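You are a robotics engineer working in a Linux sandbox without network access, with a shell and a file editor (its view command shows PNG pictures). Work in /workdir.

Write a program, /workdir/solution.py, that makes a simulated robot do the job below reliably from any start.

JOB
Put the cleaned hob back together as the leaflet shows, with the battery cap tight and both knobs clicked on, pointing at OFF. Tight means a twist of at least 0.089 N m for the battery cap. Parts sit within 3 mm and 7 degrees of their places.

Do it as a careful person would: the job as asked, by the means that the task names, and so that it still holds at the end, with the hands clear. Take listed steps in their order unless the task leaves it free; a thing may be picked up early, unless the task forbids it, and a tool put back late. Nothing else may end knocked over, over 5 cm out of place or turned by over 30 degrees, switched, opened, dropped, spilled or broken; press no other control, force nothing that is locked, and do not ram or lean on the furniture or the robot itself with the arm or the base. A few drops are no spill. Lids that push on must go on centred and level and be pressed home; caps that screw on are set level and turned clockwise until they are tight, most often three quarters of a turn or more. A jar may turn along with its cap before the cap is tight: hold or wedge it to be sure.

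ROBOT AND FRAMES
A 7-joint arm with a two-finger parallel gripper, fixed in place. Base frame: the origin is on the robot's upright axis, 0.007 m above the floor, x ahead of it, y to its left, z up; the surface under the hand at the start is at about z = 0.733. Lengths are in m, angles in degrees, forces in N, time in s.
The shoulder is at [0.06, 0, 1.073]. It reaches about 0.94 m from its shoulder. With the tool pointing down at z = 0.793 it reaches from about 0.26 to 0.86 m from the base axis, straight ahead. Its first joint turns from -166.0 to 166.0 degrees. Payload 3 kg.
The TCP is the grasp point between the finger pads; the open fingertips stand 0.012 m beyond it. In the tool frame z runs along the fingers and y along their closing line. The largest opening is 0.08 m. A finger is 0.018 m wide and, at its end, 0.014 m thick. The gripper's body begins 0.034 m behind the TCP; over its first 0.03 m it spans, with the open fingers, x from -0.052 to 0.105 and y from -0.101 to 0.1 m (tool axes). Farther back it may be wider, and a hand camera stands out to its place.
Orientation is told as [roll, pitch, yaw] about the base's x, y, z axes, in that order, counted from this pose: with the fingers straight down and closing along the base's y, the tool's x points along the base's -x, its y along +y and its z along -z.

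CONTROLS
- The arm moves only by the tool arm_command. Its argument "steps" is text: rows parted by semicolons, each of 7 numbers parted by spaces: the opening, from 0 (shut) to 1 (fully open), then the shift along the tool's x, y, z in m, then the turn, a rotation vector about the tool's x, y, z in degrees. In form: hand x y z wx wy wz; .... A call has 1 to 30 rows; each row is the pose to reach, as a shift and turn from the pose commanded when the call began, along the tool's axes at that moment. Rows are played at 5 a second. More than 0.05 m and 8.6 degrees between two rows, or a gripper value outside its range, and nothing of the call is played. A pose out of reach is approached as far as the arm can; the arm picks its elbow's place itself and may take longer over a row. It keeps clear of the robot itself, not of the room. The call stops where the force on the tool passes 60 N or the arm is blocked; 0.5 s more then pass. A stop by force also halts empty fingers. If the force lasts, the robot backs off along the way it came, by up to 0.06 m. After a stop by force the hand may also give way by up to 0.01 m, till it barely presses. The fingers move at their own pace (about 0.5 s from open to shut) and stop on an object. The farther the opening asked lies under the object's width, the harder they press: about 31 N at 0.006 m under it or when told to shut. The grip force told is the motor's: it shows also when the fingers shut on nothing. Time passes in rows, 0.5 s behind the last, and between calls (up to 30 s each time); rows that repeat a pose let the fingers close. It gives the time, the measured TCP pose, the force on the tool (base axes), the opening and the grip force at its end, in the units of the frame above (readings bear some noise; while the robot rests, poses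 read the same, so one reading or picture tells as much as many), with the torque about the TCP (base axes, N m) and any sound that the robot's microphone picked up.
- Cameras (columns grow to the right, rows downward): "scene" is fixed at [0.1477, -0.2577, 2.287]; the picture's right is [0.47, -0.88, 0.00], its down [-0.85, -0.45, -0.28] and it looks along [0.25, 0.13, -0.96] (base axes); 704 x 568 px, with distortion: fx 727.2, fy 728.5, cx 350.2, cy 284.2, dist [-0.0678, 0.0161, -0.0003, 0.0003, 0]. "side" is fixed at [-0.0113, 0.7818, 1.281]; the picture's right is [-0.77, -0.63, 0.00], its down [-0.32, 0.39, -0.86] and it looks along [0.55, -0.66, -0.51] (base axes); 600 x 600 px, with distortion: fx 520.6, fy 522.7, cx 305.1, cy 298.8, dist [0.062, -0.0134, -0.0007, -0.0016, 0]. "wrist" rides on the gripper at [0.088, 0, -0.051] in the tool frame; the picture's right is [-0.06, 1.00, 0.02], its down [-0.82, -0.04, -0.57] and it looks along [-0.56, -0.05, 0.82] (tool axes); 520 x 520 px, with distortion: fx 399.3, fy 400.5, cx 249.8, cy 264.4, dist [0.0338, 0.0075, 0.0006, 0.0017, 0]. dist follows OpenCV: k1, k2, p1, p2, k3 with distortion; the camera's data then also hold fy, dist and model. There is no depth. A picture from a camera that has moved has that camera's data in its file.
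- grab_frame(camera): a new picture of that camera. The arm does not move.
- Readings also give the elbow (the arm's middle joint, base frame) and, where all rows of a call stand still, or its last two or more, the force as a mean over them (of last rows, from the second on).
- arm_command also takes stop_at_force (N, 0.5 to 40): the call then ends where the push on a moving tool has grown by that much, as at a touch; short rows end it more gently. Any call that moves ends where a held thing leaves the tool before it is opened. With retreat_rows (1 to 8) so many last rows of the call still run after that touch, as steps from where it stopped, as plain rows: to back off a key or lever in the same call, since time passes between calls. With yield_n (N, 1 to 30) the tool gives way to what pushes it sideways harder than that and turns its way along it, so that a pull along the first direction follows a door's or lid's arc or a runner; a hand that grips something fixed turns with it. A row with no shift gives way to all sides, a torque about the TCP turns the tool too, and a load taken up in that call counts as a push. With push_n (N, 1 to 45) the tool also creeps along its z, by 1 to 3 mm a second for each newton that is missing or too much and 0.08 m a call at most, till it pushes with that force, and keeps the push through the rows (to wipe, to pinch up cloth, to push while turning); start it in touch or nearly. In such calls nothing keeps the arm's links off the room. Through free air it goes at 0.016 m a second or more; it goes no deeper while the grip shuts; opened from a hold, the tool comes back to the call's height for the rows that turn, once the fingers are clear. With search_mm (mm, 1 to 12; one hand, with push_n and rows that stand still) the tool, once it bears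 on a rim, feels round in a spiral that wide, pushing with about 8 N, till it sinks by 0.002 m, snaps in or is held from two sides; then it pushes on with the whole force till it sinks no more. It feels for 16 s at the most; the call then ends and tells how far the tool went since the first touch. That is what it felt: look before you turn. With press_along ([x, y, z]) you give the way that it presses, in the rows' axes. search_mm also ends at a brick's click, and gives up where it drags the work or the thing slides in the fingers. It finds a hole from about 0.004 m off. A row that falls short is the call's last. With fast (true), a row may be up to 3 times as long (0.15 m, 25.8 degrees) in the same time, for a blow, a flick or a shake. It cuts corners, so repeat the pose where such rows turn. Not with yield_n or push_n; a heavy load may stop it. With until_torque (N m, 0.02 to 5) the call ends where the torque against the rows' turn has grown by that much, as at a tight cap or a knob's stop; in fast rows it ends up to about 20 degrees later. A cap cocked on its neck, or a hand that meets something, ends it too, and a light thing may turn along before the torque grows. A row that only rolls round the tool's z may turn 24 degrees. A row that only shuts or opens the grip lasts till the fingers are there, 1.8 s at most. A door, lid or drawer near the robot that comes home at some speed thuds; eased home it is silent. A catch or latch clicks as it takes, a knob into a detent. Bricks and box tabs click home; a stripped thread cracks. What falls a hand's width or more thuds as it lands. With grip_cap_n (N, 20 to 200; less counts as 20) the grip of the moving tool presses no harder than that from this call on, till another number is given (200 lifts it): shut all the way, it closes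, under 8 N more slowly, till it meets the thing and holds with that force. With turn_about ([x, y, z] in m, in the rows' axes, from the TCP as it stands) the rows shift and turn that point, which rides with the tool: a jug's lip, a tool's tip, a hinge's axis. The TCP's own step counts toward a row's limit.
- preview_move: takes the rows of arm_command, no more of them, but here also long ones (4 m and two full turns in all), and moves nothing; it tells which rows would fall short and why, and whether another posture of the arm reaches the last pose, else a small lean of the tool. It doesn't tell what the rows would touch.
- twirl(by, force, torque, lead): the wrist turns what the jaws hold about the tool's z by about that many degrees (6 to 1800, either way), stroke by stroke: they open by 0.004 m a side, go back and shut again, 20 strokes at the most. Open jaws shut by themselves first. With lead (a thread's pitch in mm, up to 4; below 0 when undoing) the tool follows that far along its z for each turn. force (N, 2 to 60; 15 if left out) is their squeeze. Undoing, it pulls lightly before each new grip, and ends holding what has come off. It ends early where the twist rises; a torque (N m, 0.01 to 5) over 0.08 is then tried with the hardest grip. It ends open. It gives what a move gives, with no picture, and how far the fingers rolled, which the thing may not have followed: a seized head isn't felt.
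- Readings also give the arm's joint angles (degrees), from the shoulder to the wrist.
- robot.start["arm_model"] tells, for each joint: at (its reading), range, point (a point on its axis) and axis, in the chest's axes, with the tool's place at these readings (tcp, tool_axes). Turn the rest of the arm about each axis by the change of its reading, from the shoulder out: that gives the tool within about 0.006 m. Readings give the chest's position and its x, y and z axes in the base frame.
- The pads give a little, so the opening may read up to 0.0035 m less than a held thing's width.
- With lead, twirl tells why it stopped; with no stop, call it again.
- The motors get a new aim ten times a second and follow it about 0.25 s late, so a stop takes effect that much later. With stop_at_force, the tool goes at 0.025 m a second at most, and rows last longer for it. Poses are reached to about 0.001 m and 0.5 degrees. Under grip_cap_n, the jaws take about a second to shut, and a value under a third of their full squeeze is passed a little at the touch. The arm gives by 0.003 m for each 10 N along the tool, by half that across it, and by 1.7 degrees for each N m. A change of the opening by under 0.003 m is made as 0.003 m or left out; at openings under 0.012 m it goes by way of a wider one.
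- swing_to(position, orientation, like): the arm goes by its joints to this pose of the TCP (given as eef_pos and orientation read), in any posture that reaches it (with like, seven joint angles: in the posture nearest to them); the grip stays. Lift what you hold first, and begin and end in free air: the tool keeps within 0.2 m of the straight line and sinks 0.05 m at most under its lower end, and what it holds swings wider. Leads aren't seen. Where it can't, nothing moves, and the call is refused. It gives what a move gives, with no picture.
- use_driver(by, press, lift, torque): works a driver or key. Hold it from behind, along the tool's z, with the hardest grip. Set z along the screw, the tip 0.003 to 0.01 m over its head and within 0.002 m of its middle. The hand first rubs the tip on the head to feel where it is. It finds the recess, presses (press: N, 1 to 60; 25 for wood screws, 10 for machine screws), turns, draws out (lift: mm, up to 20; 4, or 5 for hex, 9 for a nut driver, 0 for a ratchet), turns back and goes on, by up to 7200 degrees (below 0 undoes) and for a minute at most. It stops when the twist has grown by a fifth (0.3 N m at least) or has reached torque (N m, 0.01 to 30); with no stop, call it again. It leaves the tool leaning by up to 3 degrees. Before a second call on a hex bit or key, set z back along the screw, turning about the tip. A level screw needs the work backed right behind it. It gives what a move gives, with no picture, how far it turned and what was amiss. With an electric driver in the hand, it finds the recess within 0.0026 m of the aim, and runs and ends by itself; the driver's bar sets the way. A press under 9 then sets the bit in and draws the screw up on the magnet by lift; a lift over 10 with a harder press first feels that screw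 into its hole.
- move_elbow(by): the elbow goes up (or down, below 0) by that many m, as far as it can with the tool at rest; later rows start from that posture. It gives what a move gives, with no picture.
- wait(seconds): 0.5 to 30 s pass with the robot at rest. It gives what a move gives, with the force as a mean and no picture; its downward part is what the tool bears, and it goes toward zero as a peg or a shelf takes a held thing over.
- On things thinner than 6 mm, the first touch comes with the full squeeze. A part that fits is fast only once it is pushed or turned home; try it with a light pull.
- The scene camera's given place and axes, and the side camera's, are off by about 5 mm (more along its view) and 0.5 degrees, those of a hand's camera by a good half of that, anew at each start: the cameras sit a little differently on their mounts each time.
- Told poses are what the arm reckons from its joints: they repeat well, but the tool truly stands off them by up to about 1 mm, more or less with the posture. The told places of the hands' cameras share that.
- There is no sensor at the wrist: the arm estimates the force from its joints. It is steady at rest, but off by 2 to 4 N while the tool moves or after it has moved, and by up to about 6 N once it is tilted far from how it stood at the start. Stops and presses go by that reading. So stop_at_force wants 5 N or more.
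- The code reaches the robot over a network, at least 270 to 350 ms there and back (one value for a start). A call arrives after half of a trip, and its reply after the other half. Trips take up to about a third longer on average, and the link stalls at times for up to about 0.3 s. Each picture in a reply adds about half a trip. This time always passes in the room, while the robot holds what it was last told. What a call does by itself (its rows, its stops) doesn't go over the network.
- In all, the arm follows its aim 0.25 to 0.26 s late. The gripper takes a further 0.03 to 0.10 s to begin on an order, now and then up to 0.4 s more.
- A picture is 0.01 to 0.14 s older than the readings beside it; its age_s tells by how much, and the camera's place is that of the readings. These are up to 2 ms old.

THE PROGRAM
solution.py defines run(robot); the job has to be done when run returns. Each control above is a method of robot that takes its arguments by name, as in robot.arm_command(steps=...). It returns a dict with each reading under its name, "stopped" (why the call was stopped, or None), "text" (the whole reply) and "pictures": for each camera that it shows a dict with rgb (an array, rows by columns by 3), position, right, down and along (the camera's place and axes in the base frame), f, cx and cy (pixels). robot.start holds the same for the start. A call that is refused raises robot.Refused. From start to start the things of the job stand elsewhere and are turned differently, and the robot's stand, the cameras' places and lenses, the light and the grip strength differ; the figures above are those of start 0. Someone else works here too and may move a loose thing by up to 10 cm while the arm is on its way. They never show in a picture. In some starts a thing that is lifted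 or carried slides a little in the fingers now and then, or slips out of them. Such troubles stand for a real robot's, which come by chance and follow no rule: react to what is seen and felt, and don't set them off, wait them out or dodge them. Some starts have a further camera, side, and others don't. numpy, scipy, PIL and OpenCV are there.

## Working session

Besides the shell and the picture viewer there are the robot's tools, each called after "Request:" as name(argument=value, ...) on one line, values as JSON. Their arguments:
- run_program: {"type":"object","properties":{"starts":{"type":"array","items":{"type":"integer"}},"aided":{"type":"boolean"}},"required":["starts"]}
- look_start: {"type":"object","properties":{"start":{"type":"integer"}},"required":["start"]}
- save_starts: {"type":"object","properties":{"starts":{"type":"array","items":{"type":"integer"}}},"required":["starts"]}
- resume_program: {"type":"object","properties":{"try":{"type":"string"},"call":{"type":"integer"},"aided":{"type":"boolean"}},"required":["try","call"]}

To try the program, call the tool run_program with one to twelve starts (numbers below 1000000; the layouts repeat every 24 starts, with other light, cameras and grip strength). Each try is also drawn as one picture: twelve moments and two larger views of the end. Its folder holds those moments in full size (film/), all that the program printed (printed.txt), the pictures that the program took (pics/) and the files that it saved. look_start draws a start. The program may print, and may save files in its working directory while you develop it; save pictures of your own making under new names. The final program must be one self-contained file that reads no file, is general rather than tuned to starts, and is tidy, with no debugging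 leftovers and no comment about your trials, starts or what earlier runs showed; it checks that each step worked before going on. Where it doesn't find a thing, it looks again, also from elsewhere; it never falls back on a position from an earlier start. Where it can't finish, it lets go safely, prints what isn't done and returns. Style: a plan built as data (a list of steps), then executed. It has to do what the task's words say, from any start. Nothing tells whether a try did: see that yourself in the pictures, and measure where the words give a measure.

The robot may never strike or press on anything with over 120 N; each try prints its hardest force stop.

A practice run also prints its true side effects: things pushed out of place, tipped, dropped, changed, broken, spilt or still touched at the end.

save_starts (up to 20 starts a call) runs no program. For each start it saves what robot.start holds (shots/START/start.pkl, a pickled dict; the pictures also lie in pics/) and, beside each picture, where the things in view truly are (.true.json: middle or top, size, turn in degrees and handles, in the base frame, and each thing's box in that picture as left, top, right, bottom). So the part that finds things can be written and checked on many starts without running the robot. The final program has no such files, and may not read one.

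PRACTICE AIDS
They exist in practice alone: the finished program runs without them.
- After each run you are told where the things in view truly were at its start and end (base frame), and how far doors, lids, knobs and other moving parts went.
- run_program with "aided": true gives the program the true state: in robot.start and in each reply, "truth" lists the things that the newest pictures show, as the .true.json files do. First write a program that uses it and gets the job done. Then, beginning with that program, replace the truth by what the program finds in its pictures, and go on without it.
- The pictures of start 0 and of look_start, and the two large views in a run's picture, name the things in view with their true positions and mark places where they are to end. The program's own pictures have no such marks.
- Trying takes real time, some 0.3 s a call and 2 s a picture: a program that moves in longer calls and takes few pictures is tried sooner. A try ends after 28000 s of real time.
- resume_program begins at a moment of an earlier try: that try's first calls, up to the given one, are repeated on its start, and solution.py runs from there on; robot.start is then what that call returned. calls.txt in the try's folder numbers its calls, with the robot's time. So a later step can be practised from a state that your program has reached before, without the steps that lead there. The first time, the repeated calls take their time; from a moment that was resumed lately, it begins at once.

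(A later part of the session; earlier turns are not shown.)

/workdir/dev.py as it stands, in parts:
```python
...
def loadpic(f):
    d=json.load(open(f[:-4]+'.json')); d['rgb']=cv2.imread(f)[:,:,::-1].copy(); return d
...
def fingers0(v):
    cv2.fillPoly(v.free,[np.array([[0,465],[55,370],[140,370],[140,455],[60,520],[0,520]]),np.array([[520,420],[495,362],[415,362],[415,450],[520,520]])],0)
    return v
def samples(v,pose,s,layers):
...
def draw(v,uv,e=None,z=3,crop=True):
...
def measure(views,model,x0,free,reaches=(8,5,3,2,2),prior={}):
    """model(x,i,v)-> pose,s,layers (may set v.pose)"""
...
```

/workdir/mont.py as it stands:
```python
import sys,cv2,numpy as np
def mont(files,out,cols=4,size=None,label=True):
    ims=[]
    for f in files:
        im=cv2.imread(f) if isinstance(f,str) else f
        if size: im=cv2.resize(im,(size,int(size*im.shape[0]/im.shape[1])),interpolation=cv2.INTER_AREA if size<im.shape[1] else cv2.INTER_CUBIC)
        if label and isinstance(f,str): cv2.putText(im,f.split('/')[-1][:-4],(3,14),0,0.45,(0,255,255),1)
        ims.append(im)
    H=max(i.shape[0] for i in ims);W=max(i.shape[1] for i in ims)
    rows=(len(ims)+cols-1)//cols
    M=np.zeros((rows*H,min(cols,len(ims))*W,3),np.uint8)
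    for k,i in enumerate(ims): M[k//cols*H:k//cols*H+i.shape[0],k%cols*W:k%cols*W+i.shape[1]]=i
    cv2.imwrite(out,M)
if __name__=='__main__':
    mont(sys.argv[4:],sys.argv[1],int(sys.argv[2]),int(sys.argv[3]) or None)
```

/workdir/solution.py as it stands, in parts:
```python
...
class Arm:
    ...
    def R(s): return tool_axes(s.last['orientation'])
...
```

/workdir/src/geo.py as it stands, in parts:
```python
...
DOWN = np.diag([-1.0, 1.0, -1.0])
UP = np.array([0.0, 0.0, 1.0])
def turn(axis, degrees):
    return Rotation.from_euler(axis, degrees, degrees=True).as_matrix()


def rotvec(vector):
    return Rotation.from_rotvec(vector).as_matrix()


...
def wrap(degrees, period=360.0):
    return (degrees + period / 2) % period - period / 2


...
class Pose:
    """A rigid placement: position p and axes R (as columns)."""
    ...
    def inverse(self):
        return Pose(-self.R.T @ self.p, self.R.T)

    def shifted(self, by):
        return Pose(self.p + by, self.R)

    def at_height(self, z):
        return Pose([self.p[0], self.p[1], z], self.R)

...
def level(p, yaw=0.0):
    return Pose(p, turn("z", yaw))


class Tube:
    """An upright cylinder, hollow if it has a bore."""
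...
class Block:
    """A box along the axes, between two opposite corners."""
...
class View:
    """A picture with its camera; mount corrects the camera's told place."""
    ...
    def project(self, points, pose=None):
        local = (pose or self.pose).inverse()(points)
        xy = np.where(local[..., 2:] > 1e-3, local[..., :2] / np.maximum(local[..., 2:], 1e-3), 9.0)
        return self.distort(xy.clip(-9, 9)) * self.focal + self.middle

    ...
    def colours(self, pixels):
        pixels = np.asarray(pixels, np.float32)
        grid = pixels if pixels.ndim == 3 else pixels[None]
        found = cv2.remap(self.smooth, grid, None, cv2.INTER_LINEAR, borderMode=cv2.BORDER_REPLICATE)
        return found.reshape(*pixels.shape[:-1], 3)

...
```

View /workdir/v/m.png

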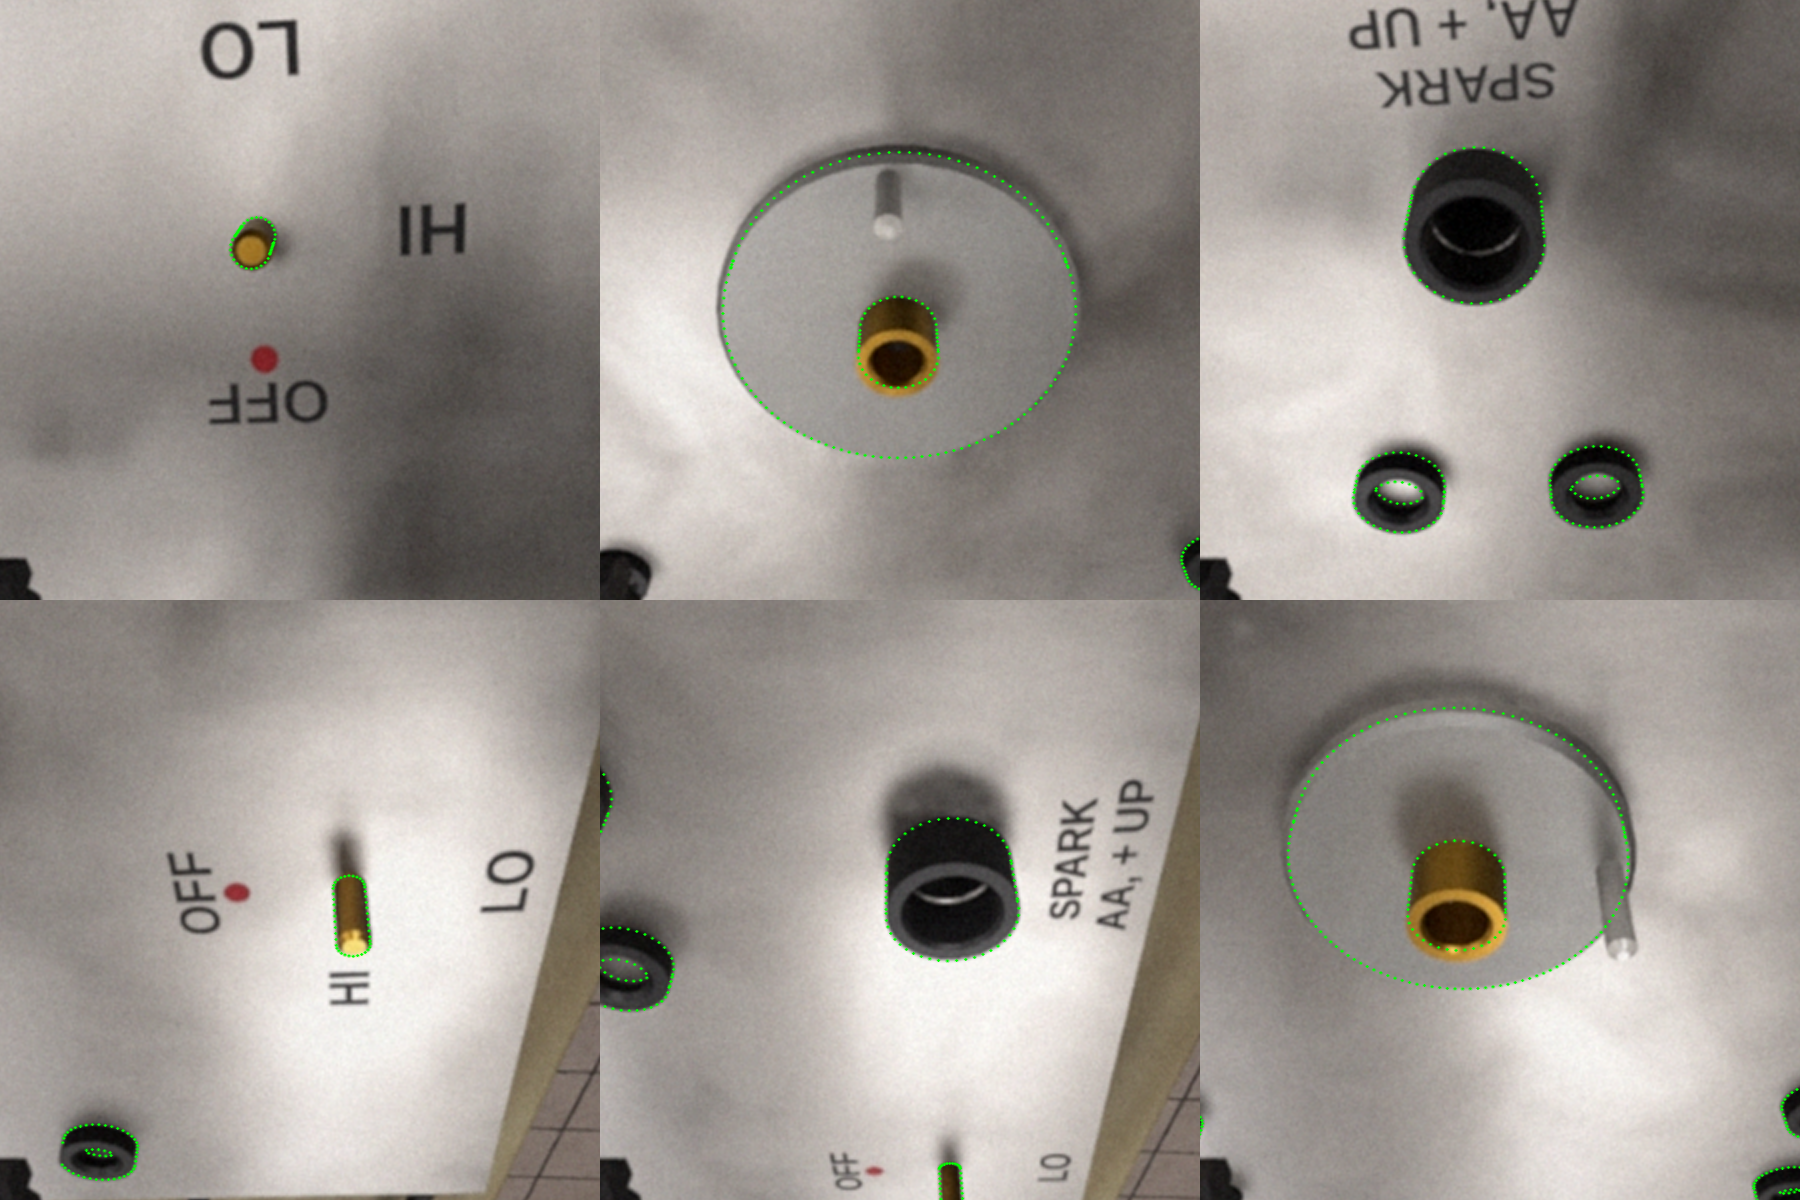

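```bash
cd /workdir; cat > m3.py <<'E'
from dev import *
h=pickle.load(open('hobfit.pkl','rb'))
M=Pose(np.array([h['tx'],h['ty'],h['tz']])/1e3,rotvec(np.radians([h['rx'],h['ry'],h['rz']])))
def V(*names): return [fingers0(View(loadpic(f'runs/{n[:3]}_start0/pics/{n[4:]}_wrist.png'),M)) for n in names]
ims=[]
def go(name,views,xy,fn,geo,yaw=None,fixed={}):
    x=dict(x=xy[0],y=xy[1],yaw=yaw or 0,**geo,**fixed)
    model=lambda x,i,v:(level([x['x']/1e3,x['y']/1e3,.7331],x['yaw']),.943e-3,fn(x))
    P=['x','y']+(['yaw'] if yaw is not None else [])
    print(name)
    x=measure(views,model,x,P+list(geo),(6,4,3,2,2),prior={k:3 for k in geo})
    for i,v in list(enumerate(views))[:2]: ims.append(draw(v,samples(v,*model(x,i,v))[0]))
bowl=lambda x:[[Tube(x['r'],x['h']-.5,x['h'],x['r']-3),Tube(x['r']-2.5,x['h']-4,x['h']-3.5,60),Tube(x['rb'],0,x['t'],x['b'])]]
go('narrow',V('003_025','005_030'),(594,-410),bowl,dict(r=71,h=14,b=31.5,t=1.5,rb=64))
go('wide',V('003_050','005_050'),(595,273),bowl,dict(r=71,h=14,b=39.5,t=1.5,rb=64))
ring=lambda x:[[Tube(x['r'],0,x['h'],x['b'])]]
go('sring',V('003_040','005_045'),(708,136),ring,dict(r=21.5,h=12,b=16.5))
go('lring',V('003_055','005_055'),(594,410),ring,dict(r=29.5,h=12,b=24.5))
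cap=lambda x:[[Tube(x['r'],x['z0'],x['h']),Tube(x['r2'],0,x['z0'])]]
go('lcap',V('003_020','005_035'),(667,-604),cap,dict(r=30,z0=8,r2=24),fixed=dict(h=15))
head=lambda x:[[Tube(x['r'],0,x['h'])],[Tube(x['r2'],x['h']+.1,19)]]
go('shead',V('003_035','005_040','003_030'),(758,-340),head,dict(r=30,h=14,r2=15.5))
knob=lambda x:[[Tube(x['r'],0,x['h']),Block((-x['w'],-x['l'],x['h']),(x['w'],x['l'],x['top']))],[Block((-x['sw'],x['s0'],x['top']+.1),(x['sw'],x['s1'],x['top']+.2))]]
go('knob',V('005_065','005_060','003_060'),(495,450),knob,dict(r=18,h=10,w=5,l=17,top=26,sw=2,s0=3,s1=15),yaw=-23)
bat=lambda x:[[Tube(x['r'],0,x['h'])]]
go('bat',V('003_005','003_015'),(375,-530),bat,dict(r=7,h=49))
go('bcap',V('003_010','003_015'),(489,-537),bat,dict(r=15,h=24))
def sup(x):
    S=[];a=x['a'];w=x['w'];fw=x['fw']
    for s in(-1,1):
        S+=[Block((s*a-w,-a-w,x['z0']),(s*a+w,a+w,x['z1'])),Block((-a-w,s*a-w,x['z0']),(a+w,s*a+w,x['z1']))]
        S+=[Block((s*x['f0'],-fw,x['z2']),(s*x['f1'],fw,x['z3'])),Block((-fw,s*x['f0'],x['z2']),(fw,s*x['f1'],x['z3']))]
        S+=[Block((s*x['p0'],-fw,x['z1']),(s*x['f1'],fw,x['z2'])),Block((-fw,s*x['p0'],x['z1']),(fw,s*x['f1'],x['z2']))]
        S+=[Tube(x['lr'],0,x['z0'],0,(s*a,t*a)) for t in(-1,1)]
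    return [S]
go('sup',V('005_075','005_070','005_080'),(364,266),sup,dict(a=84.5,w=4,fw=3,z0=22,z1=30,z2=50,z3=59,f0=28,f1=88,p0=80,lr=4),yaw=-87)
mont(ims,'v/m.png',5,400)
E
time python3 m3.py
```

```text
narrow
mad 0.2059818084208362 {'x': 593.58, 'y': -409.17, 'r': 69.87, 'h': 15.24, 'b': 32.68, 't': 1.39, 'rb': 63.46}
wide
mad 0.21898808517036986 {'x': 594.65, 'y': 273.68, 'r': 71.75, 'h': 13.27, 'b': 40.74, 't': 1.17, 'rb': 64.02}
sring
mad 0.14165939190308224 {'x': 707.78, 'y': 136.4, 'r': 21.53, 'h': 11.6, 'b': 16.8}
lring
mad 0.15318412382936153 {'x': 593.13, 'y': 410.57, 'r': 29.46, 'h': 11.73, 'b': 24.99}
lcap
mad 0.26591731506305694 {'x': 665.34, 'y': -601.42, 'r': 29.06, 'z0': 7.58, 'r2': 25.97}
shead
mad 0.4039400635659192 {'x': 757.6, 'y': -338.99, 'r': 30.21, 'h': 13.93, 'r2': 15.69}
knob
mad 0.2793551973026214 {'x': 493.79, 'y': 450.44, 'yaw': -23.44, 'r': 17.81, 'h': 8.11, 'w': 5.04, 'l': 16.49, 'top': 25.41, 'sw': 1.78, 's0': -35.76, 's1': 15.04}
bat
mad 0.23987652445967936 {'x': 375.61, 'y': -529.87, 'r': 6.88, 'h': 48.37}
bcap
mad 0.3646876428186736 {'x': 489.45, 'y': -536.7, 'r': 14.82, 'h': 22.89}
sup
mad 0.22670058794802012 {'x': 363.83, 'y': 266.37, 'yaw': -86.78, 'a': 84.39, 'w': 3.21, 'fw': 3.29, 'z0': 20.56, 'z1': 29.45, 'z2': 47.7, 'z3': 56.79, 'f0': 28.5, 'f1': 87.53, 'p0': 78.57, 'lr': 3.75}
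real	0m18.328s
user	0m20.053s
sys	0m0.127s
```

View /workdir/v/m.png

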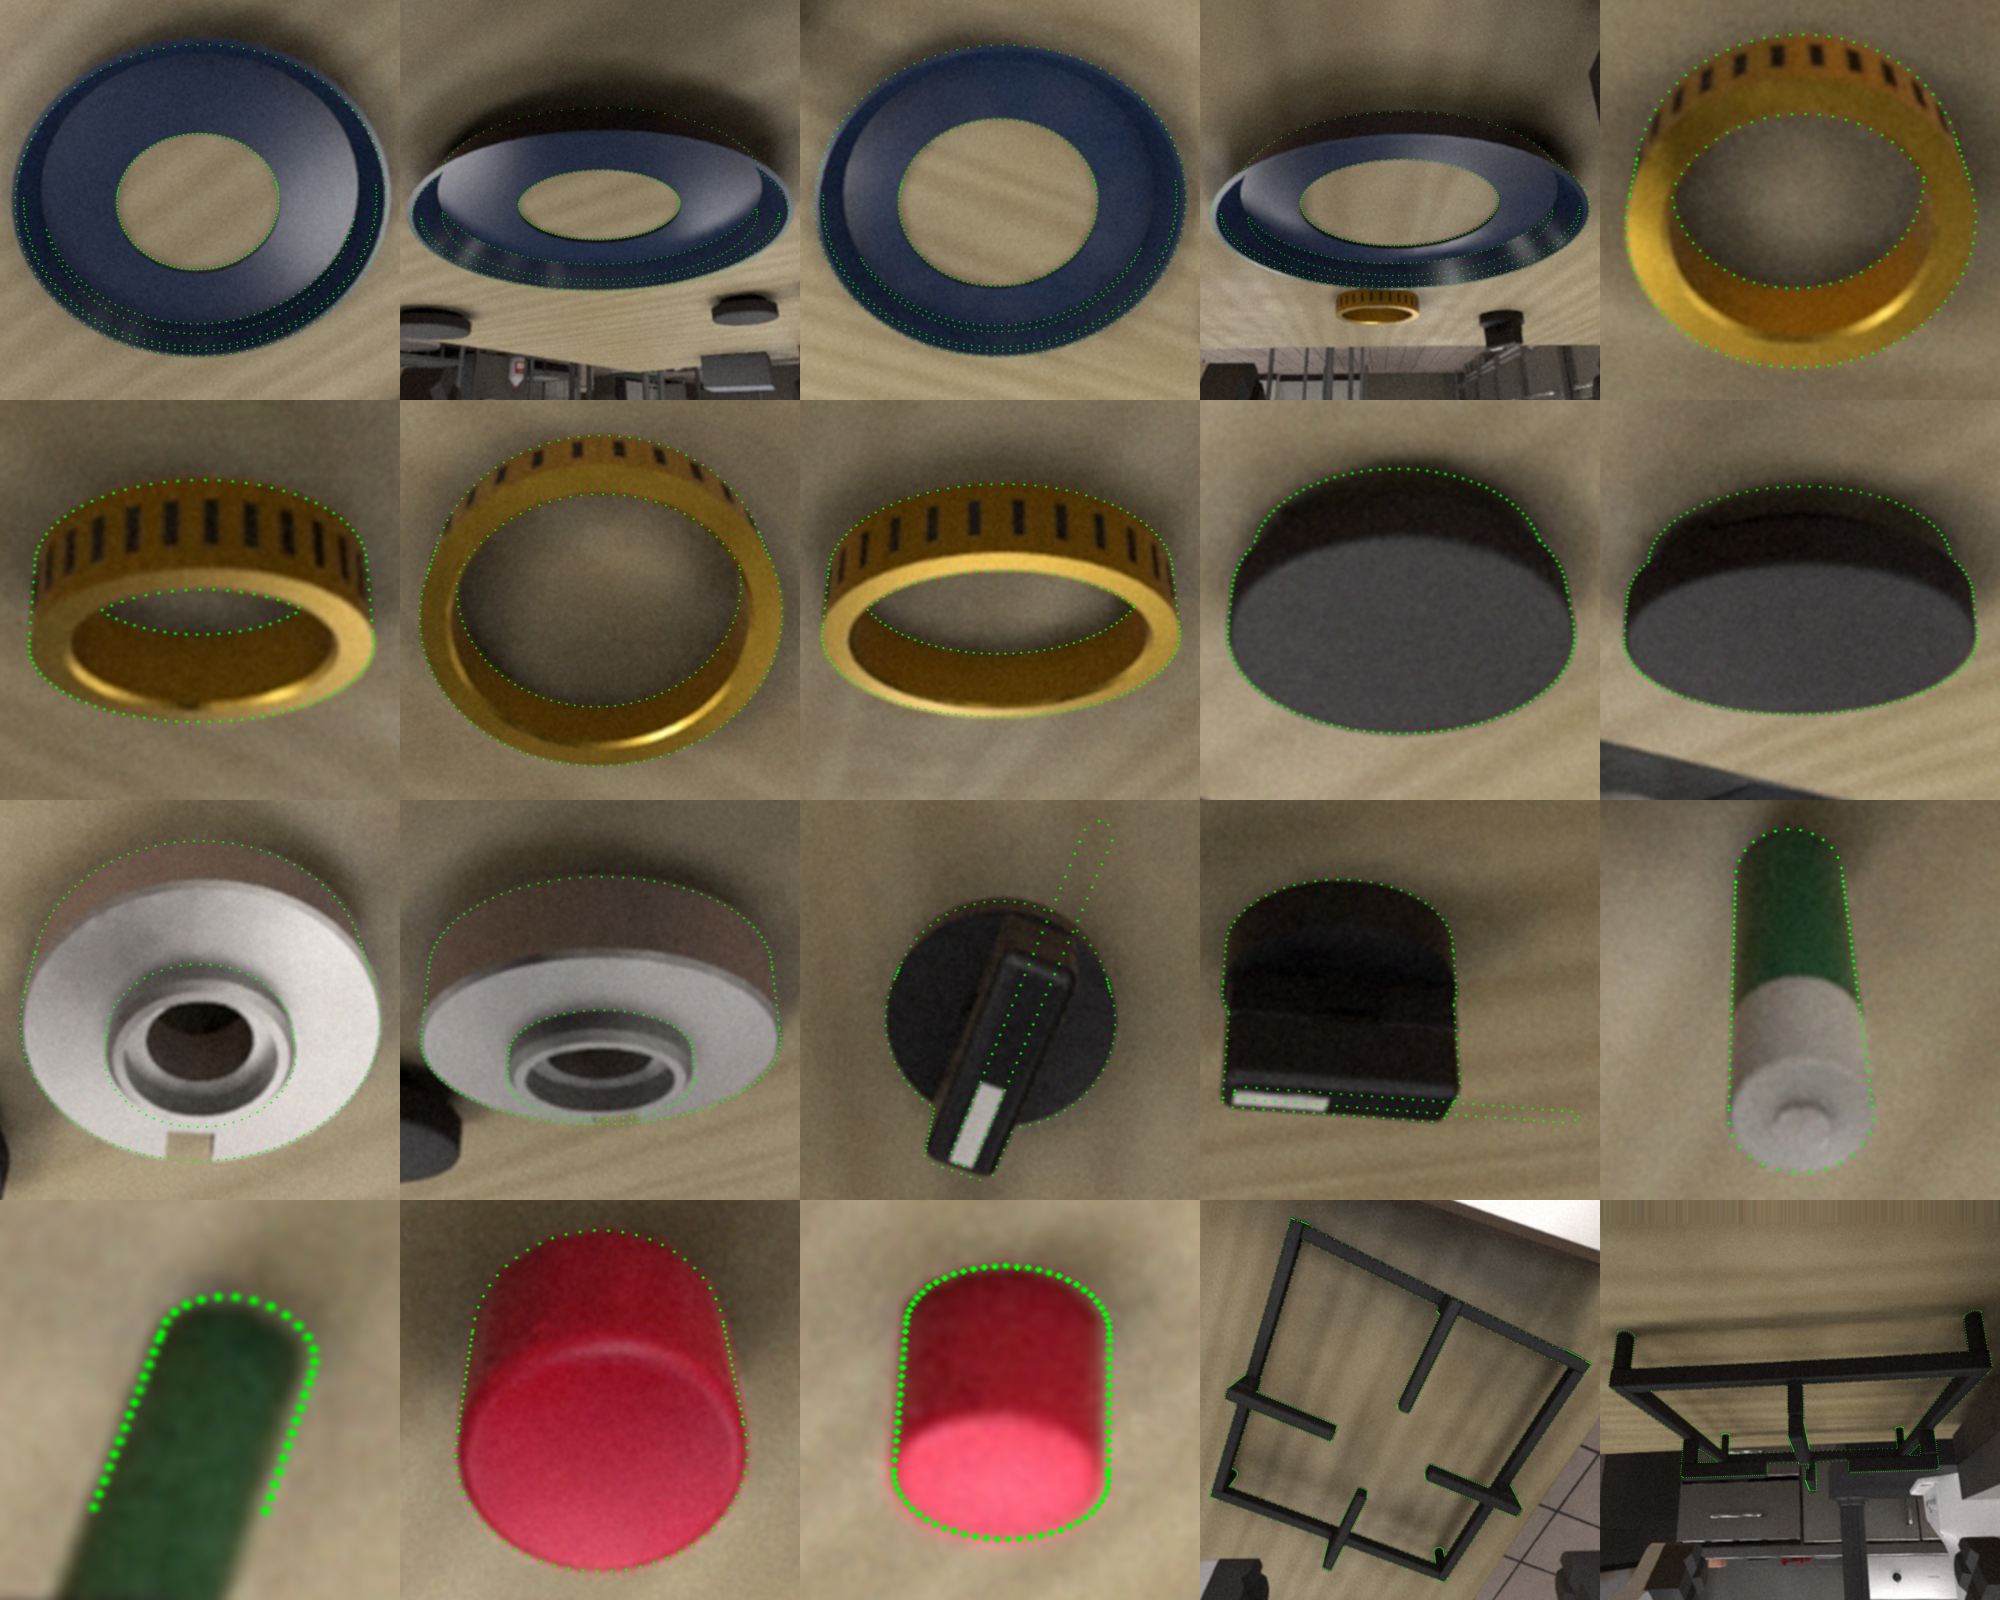

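Request:
save_starts(starts=[24,25,26,37,40,43,48,61,1000,1001,1002,1003,1004,1005,1006,1007,1008,1009,1010,1011])

```text
shots/24: start.pkl, pics/000_scene.true.json, pics/000_wrist.true.json, pics/000_side.true.json
shots/25: start.pkl, pics/000_scene.true.json, pics/000_wrist.true.json, pics/000_side.true.json
shots/26: start.pkl, pics/000_scene.true.json, pics/000_wrist.true.json, pics/000_side.true.json
shots/37: start.pkl, pics/000_scene.true.json, pics/000_wrist.true.json, pics/000_side.true.json
shots/40: start.pkl, pics/000_scene.true.json, pics/000_wrist.true.json, pics/000_side.true.json
shots/43: start.pkl, pics/000_scene.true.json, pics/000_wrist.true.json, pics/000_side.true.json
shots/48: start.pkl, pics/000_scene.true.json, pics/000_wrist.true.json, pics/000_side.true.json
shots/61: start.pkl, pics/000_scene.true.json, pics/000_wrist.true.json, pics/000_side.true.json
shots/1000: start.pkl, pics/000_scene.true.json, pics/000_wrist.true.json, pics/000_side.true.json
shots/1001: start.pkl, pics/000_scene.true.json, pics/000_wrist.true.json, pics/000_side.true.json
shots/1002: start.pkl, pics/000_scene.true.json, pics/000_wrist.true.json, pics/000_side.true.json
shots/1003: start.pkl, pics/000_scene.true.json, pics/000_wrist.true.json, pics/000_side.true.json
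shots/1004: start.pkl, pics/000_scene.true.json, pics/000_wrist.true.json, pics/000_side.true.json
shots/1005: start.pkl, pics/000_scene.true.json, pics/000_wrist.true.json, pics/000_side.true.json
shots/1006: start.pkl, pics/000_scene.true.json, pics/000_wrist.true.json, pics/000_side.true.json
shots/1007: start.pkl, pics/000_scene.true.json, pics/000_wrist.true.json, pics/000_side.true.json
shots/1008: start.pkl, pics/000_scene.true.json, pics/000_wrist.true.json, pics/000_side.true.json
shots/1009: start.pkl, pics/000_scene.true.json, pics/000_wrist.true.json, pics/000_side.true.json
shots/1010: start.pkl, pics/000_scene.true.json, pics/000_wrist.true.json, pics/000_side.true.json
shots/1011: start.pkl, pics/000_scene.true.json, pics/000_wrist.true.json, pics/000_side.true.json
```

```bash
cd /workdir; cat >> dev.py <<'E'
def truth(i):
    th={}
    for f in glob.glob(f'/workdir/shots/{i}/pics/000_*.true.json'):
        for t in json.load(open(f))['things']: th[(t['name'],tuple(t['centre']))]=t
    return list(th.values())
def start(i): return pickle.load(open(f'/workdir/shots/{i}/start.pkl','rb'))
E
cat > t.py <<'E'
from dev import *
for i in [0,24,48,1008,13,37,61,16,40,1000,19,43,1003,2,26,1010]:
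    T=truth(i); d=start(i)
    g=lambda n:[t for t in T if t['name']==n][0]
    print(i,len(d['pictures']),[(g(n)['centre'],g(n)['yaw']) for n in('demonstration hob','large burner cap','wide-holed drip bowl')],g('demonstration hob')['size'][0],max(t['tilt'] for t in T),max(round(np.hypot(t['centre'][0]-.06,t['centre'][1]),3) for t in T if 'leaf' not in t['name']))
ims=[]
for i in [4,8,13,16,19,20]:
    v=View(start(i)['pictures']['scene']); z=truth(i)[0]['foot_top_z'][0]
    az=45 if i==19 else 0
    g=np.stack(np.meshgrid(np.arange(.8,-.8,-.0023),np.arange(1.1,.15,-.0023)),-1)[...,::-1]
    im=v.colours(v.project(level([0,0,0],az)(np.concatenate([g,0*g[...,:1]+z],-1))))[:,:,::-1].astype(np.uint8).copy()
    ims.append(im)
mont(ims,'v/m.png',3)
E
python3 t.py
```

```text
0 3 [([0.466, -0.042, 0.779], -80.0), ([0.667, -0.604, 0.74], 71.0), ([0.595, 0.273, 0.74], -55.0)] 0.415 0 0.856
24 3 [([0.466, -0.042, 0.779], -80.0), ([0.667, -0.604, 0.74], 71.0), ([0.595, 0.273, 0.74], -55.0)] 0.415 0 0.856
48 3 [([0.466, -0.042, 0.779], -80.0), ([0.667, -0.604, 0.74], 71.0), ([0.595, 0.273, 0.74], -55.0)] 0.415 0 0.856
1008 3 [([0.466, -0.042, 0.779], -80.0), ([0.667, -0.604, 0.74], 71.0), ([0.595, 0.273, 0.74], -55.0)] 0.415 0 0.856
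13 3 [([0.529, 0.058, 0.791], -94.0), ([0.758, 0.487, 0.75], -20.0), ([0.658, -0.285, 0.75], -95.0)] 0.437 0 0.889
37 3 [([0.529, 0.058, 0.791], -94.0), ([0.758, 0.487, 0.75], -20.0), ([0.658, -0.285, 0.75], -95.0)] 0.437 0 0.889
61 3 [([0.529, 0.058, 0.791], -94.0), ([0.758, 0.487, 0.75], -20.0), ([0.658, -0.285, 0.75], -95.0)] 0.437 0 0.889
16 3 [([0.488, 0.022, 0.793], -100.0), ([0.759, 0.541, 0.753], -2.0), ([0.679, 0.377, 0.753], -87.0)] 0.423 0 0.884
40 3 [([0.488, 0.022, 0.793], -100.0), ([0.759, 0.541, 0.753], -2.0), ([0.679, 0.377, 0.753], -87.0)] 0.423 0 0.884
1000 3 [([0.488, 0.022, 0.793], -100.0), ([0.759, 0.541, 0.753], -2.0), ([0.679, 0.377, 0.753], -87.0)] 0.423 0 0.884
19 3 [([0.342, 0.323, 0.783], -47.0), ([0.248, 0.717, 0.744], -29.0), ([0.4, 0.798, 0.743], -40.0)] 0.419 0 0.867
43 3 [([0.342, 0.323, 0.783], -47.0), ([0.248, 0.717, 0.744], -29.0), ([0.4, 0.798, 0.743], -40.0)] 0.419 0 0.867
1003 3 [([0.342, 0.323, 0.783], -47.0), ([0.248, 0.717, 0.744], -29.0), ([0.4, 0.798, 0.743], -40.0)] 0.419 0 0.867
2 3 [([0.547, 0.02, 0.787], -1.0), ([0.723, -0.197, 0.747], 96.0), ([0.6, -0.365, 0.747], -103.0)] 0.424 0 0.876
26 3 [([0.547, 0.02, 0.787], -1.0), ([0.723, -0.197, 0.747], 96.0), ([0.6, -0.365, 0.747], -103.0)] 0.424 0 0.876
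1010 3 [([0.547, 0.019, 0.787], -1.0), ([0.723, -0.197, 0.747], 96.0), ([0.6, -0.365, 0.747], -103.0)] 0.424 0 0.876
```

View /workdir/v/m.png

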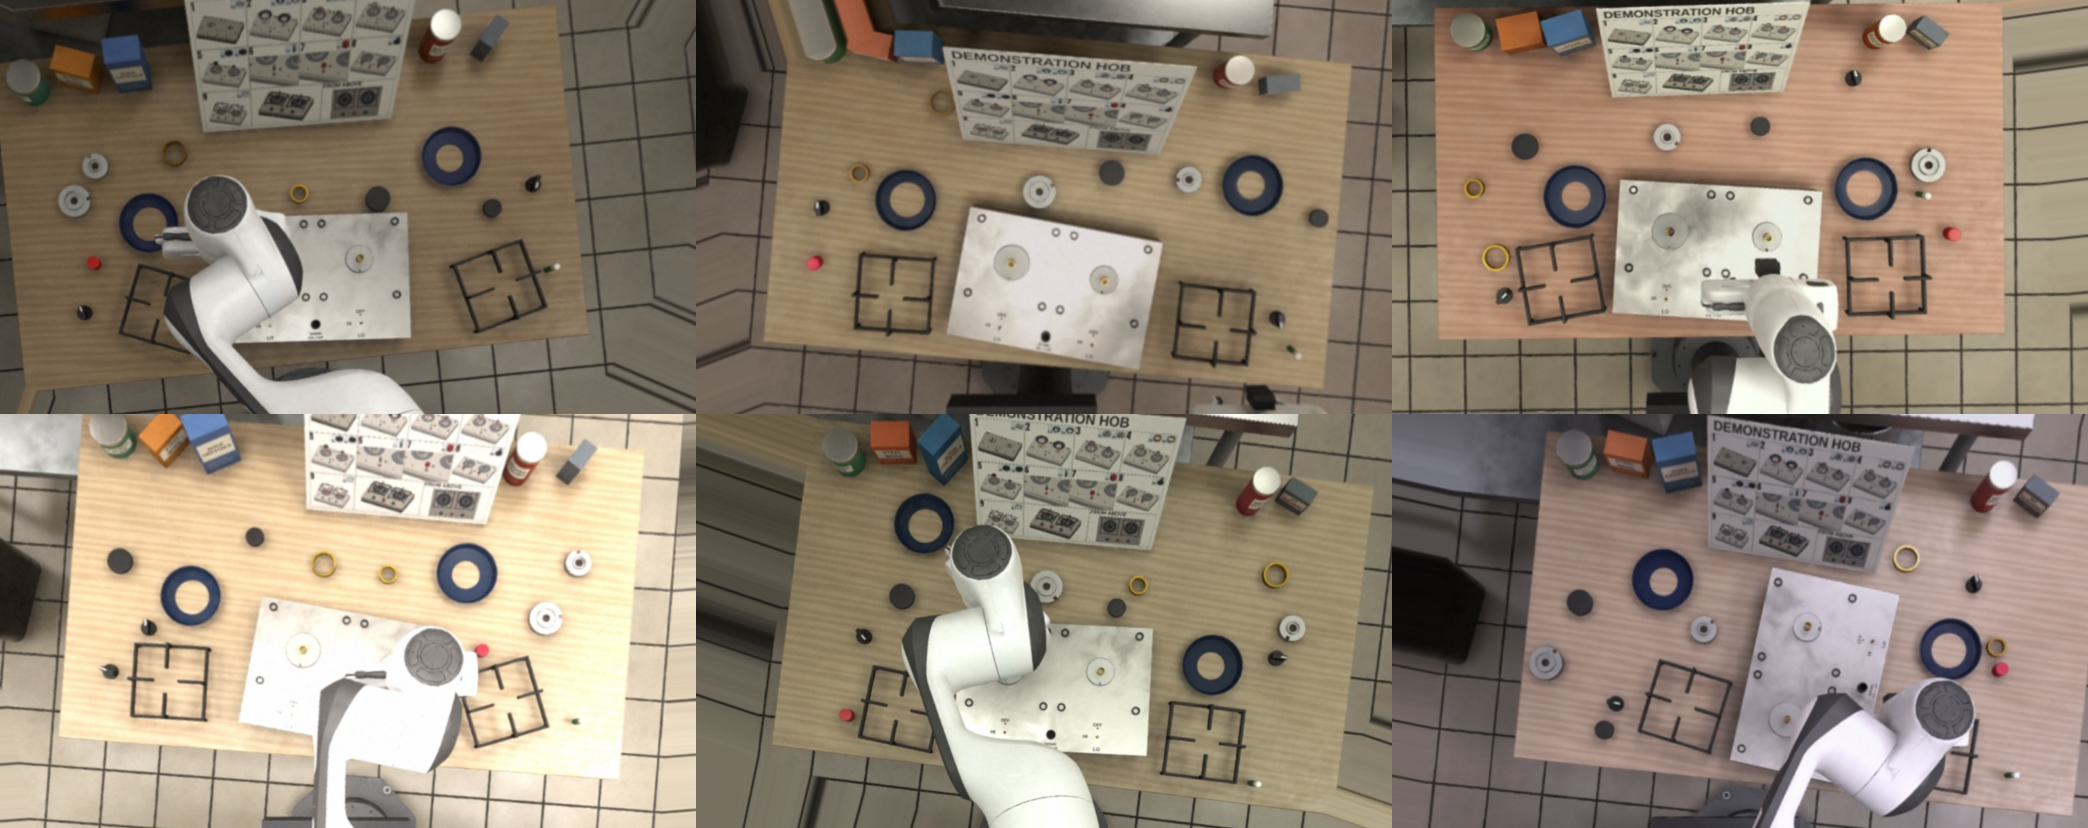

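```bash
cd /workdir
cat > src/arm0.py <<'E'
class Arm:
    def __init__(self, robot):
        self.robot, self.reading, self.gap = robot, robot.start, 0.08
    @property
    def pose(self):
        return Pose(self.reading["eef_pos"], turn("xyz", self.reading["orientation"]) @ DOWN)
    def play(self, rows, **options):
        text = ";".join(" ".join(f"{v:.5f}" for v in (self.gap / 0.08, *row)) for row in rows)
        self.reading = self.robot.arm_command(steps=text, **options)
        return self.reading
    def move(self, goal, step=0.045, hold=0, **options):
        while True:
            d = self.pose.inverse() @ goal
            row = np.r_[d.p, Rotation.from_matrix(d.R).as_rotvec(degrees=True)]
            n = int(max(np.linalg.norm(row[:3]) / step, np.linalg.norm(row[3:]) / 8)) + 1
            self.play(([row * k / n for k in range(1, n + 1)] + [row] * hold)[:30], **options)
            if n <= 30 or self.reading["stopped"]: return self.reading
    def grip(self, gap, **o):
        self.gap = gap; return self.play([np.zeros(6)] * 2, **o)
    def say(self, tag, goal=None):
        r = self.reading
        print(tag, r['t'], r['eef_pos'], r['orientation'], 'F', r['contact_force'], 'M', r['moment'], 'op', r['opening'], r['grasp_force'], r['stopped'], '' if goal is None else 'err %s' % np.round((self.pose.p - goal.p) * 1e3, 1), [l for l in r['text'].split('\n') if l.split(':')[0] not in ('t','eef_pos','orientation','contact_force','moment','opening','grasp_force','joint angles','elbow','chest position','chest axes') and not l.startswith('joints allow')])
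def hand(p, yaw, roll=0, pitch=0): return Pose(p, turn('z', yaw) @ turn('x', roll) @ turn('y', -pitch) @ DOWN)
E
cat > src/head.py <<'E'
import itertools

import cv2
import numpy as np
from scipy import ndimage
from scipy.optimize import least_squares
from scipy.spatial.transform import Rotation

E
cat src/head.py src/geo.py src/arm0.py > solution.py; cat >> solution.py <<'E'
def run(robot):
    a = Arm(robot); s=.943e-3; Z=.7331
    H=level([.4661,-.0419,.799],-79.95)
    g=hand([.45,.25,.9],0)
    a.move(g); a.say('m',g)
    for k in range(3): a.move(g); a.say('again',g)
    for k in range(4): a.play([[.0003,0,0,0,0,0]]); a.say('x+.3',g)
    for k in range(4): a.play([[0,.0003,0,0,0,0]]); a.say('y+.3',g)
    a.play([[0]*6]*5); a.say('rest',g)
    a.move(hand([.2,.53,1.1],40)); robot.grab_frame(camera='side')
    a.move(hand([.2,.53,1.1],130)); robot.grab_frame(camera='side')
    for c,b,roll,side in (([.5947,.2737],-105,0,90),([.5936,-.4092],105,20,180)):
        # side: direction from the bowl's middle to the grip
        side = 180+40 if roll==0 else -30
        u=np.array([np.cos(np.radians(side)),np.sin(np.radians(side)),0])
        yaw=wrap(side-90) if roll==0 else wrap(side+90)
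        rr=-roll if roll==0 else roll
        tip=np.array([*c,Z])+u*(67.5 if roll==0 else 67)*s+UP*(0.003 if roll==0 else 0.007)
        g=hand(tip,yaw,rr); g=g.shifted(-0.012*g.R[:,2])
        a.gap=0.08; a.move(a.pose.at_height(.92)); a.move(g.at_height(.9)); a.grip(0.02 if roll==0 else 0.012);a.move(g.shifted(UP*.03)); robot.grab_frame(camera='wrist')
        a.move(g,step=.01,stop_at_force=8); a.say('down',g)
        a.grip(0); a.say('shut'); robot.grab_frame(camera='wrist')
        a.move(g.shifted(UP*.1),step=.01); a.say('lift'); r=robot.grab_frame(camera='wrist'); print([t for t in r['truth'] if 'bowl' in t['name']])
        robot.wait(seconds=3);r=robot.grab_frame(camera='side'); print([t for t in r['truth'] if 'bowl' in t['name']])
        a.move(g,step=.01,stop_at_force=10); a.say('down',g)
        a.grip(0.02);r=robot.grab_frame(camera='wrist'); print([t for t in r['truth'] if 'bowl' in t['name']])
        a.move(g.shifted(UP*.05))
    a.move(hand([.55,-.28,.85],0)); a.grip(0); robot.grab_frame(camera='wrist')
    a.move(hand([.55,-.28,.755],0)); a.move(hand([.55,-.28,.735],0),step=.002,stop_at_force=5); a.say('touch')
    a.move(hand([.55,-.28,.749],0))
    for k in range(10): a.play([[0,0,.001,0,0,0]]*2); a.say('z')
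    a.move(hand([.55,-.28,.85],0))
E
```

```text
(no output)
```

Request:
run_program(starts=[0], aided=true)

```text
start 0: the program ran to its end; ended at 102 s after 66 calls; force stops 0; side effects: none; picture: runs/007_start0/film.png
truly, at the start (base frame, m): demonstration hob middle [0.466, -0.042, 0.779], turned -80.0 degrees; wide-holed drip bowl middle [0.595, 0.273, 0.74], turned -55.0 degrees; large burner head middle [0.803, 0.366, 0.742], turned 24.0 degrees; large flame ring middle [0.594, 0.41, 0.739], turned 96.0 degrees; large burner cap middle [0.667, -0.604, 0.74], turned 71.0 degrees; pan support middle [0.364, 0.266, 0.761], turned -87.0 degrees; narrow-holed drip bowl middle [0.594, -0.41, 0.74], turned -70.0 degrees; small burner head middle [0.758, -0.34, 0.742], turned 58.0 degrees; small flame ring middle [0.708, 0.136, 0.739], turned 131.0 degrees; small burner cap middle [0.761, -0.406, 0.74], turned -43.0 degrees; pan support middle [0.392, -0.379, 0.761], turned -87.0 degrees; spark battery middle [0.375, -0.53, 0.757], turned 95.0 degrees; gas knob middle [0.308, 0.47, 0.746], turned -35.0 degrees; gas knob middle [0.495, 0.45, 0.746], turned -23.0 degrees; battery cap middle [0.489, -0.537, 0.745], turned 7.0 degrees
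truly, at the end (base frame, m): demonstration hob middle [0.466, -0.043, 0.779], turned -80.0 degrees; wide-holed drip bowl middle [0.595, 0.273, 0.74], turned -55.0 degrees; large burner head middle [0.803, 0.366, 0.742], turned 24.0 degrees; large flame ring middle [0.594, 0.41, 0.739], turned 96.0 degrees; large burner cap middle [0.667, -0.604, 0.74], turned 71.0 degrees; pan support middle [0.364, 0.266, 0.761], turned -87.0 degrees; narrow-holed drip bowl middle [0.594, -0.41, 0.74], turned -70.0 degrees; small burner head middle [0.758, -0.34, 0.742], turned 58.0 degrees; small flame ring middle [0.708, 0.136, 0.739], turned 131.0 degrees; small burner cap middle [0.761, -0.406, 0.74], turned -43.0 degrees; pan support middle [0.392, -0.379, 0.761], turned -87.0 degrees; spark battery middle [0.375, -0.53, 0.757], turned 95.0 degrees; gas knob middle [0.308, 0.47, 0.746], turned -35.0 degrees; gas knob middle [0.495, 0.45, 0.746], turned -23.0 degrees; battery cap middle [0.489, -0.537, 0.745], turned 7.0 degrees; hob leaflet middle [0.904, -0.007, 0.863], turned -90.0 degrees
41, 0.74], 'size': [0.136, 0.132, 0.013], 'yaw': -70.0, 'tilt': 0, 'foot_top_z': [0.733, 0.746]}]
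[{'name': 'wide-holed drip bowl', 'centre': [0.595, 0.273, 0.74], 'size': [0.136, 0.132, 0.013], 'yaw': -55.0, 'tilt': 0, 'foot_top_z': [0.733, 0.746]}, {'name': 'narrow-holed drip bowl', 'centre': [0.594, -0.41, 0.74], 'size': [0.136, 0.132, 0.013], 'yaw': -70.0, 'tilt': 0, 'foot_top_z': [0.733, 0.746]}]
down 74.2 [0.6462, -0.437, 0.8156] [20.0, 0.1, 60.3] F [1.0, -1.4, 0.5] M [-0.04, 0.11, -0.07] op 0.0 24.3 None err [-5.7  5.8 64.2] ['out of reach, approached as far as the arm can: row 3 (row 3: the arm is stretched; short by 0.01 m and 0.0 degrees)']
[{'name': 'wide-holed drip bowl', 'centre': [0.595, 0.273, 0.74], 'size': [0.136, 0.132, 0.013], 'yaw': -55.0, 'tilt': 0, 'foot_top_z': [0.733, 0.746]}, {'name': 'narrow-holed drip bowl', 'centre': [0.594, -0.41, 0.74], 'size': [0.136, 0.132, 0.013], 'yaw': -70.0, 'tilt': 0, 'foot_top_z': [0.733, 0.746]}]
touch 85.2 [0.5513, -0.2805, 0.7644] [0.8, -0.2, 0.2] F [-0.6, 0.7, 4.0] M [0.02, -0.02, -0.05] op 0.0 24.4 stopped in row 2: the force on the tool changed by as much as was asked; the commanded pose now lies on the row's line, as far along as the tool got  ["stopped in row 2: the force on the tool changed by as much as was asked; the commanded pose now lies on the row's line, as far along as the tool got"]
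z 87.6 [0.5514, -0.2803, 0.764] [1.2, -0.3, 0.1] F [-7.0, 4.8, 37.0] M [1.17, 0.26, 0.23] op 0.0 24.0 None  []
z 89.1 [0.5515, -0.2803, 0.764] [1.2, -0.3, 0.2] F [-8.7, 5.3, 38.4] M [1.27, 0.17, 0.22] op 0.0 24.2 None  []
z 90.3 [0.5516, -0.2802, 0.764] [1.3, -0.3, 0.3] F [-9.5, 5.4, 40.9] M [1.32, 0.14, 0.31] op 0.0 23.9 None  []
z 91.6 [0.5516, -0.2802, 0.7639] [1.4, -0.3, 0.4] F [-11.0, 6.1, 42.6] M [1.41, 0.12, 0.24] op 0.0 24.5 None  []
z 92.9 [0.5517, -0.2803, 0.7636] [1.5, -0.2, 0.4] F [-11.7, 6.7, 45.8] M [1.52, 0.14, 0.32] op 0.0 24.0 None  []
z 94.2 [0.5517, -0.2803, 0.7635] [1.6, -0.2, 0.4] F [-12.0, 7.0, 47.1] M [1.56, 0.15, 0.28] op 0.0 24.4 None  []
z 95.5 [0.5517, -0.2802, 0.7635] [1.7, -0.2, 0.4] F [-12.7, 7.5, 49.7] M [1.65, 0.14, 0.32] op 0.0 24.1 None  []
z 96.8 [0.5516, -0.2802, 0.7634] [1.8, -0.2, 0.4] F [-11.2, 8.6, 51.3] M [1.66, 0.2, 0.26] op 0.0 24.2 None  []
z 98.1 [0.5517, -0.2801, 0.7634] [1.9, -0.2, 0.4] F [-11.7, 9.3, 53.5] M [1.71, 0.21, 0.24] op 0.0 24.4 None  []
z 99.4 [0.5517, -0.2801, 0.7633] [2.0, -0.2, 0.4] F [-12.4, 9.7, 55.7] M [1.78, 0.22, 0.26] op 0.0 24.1 None  []
```

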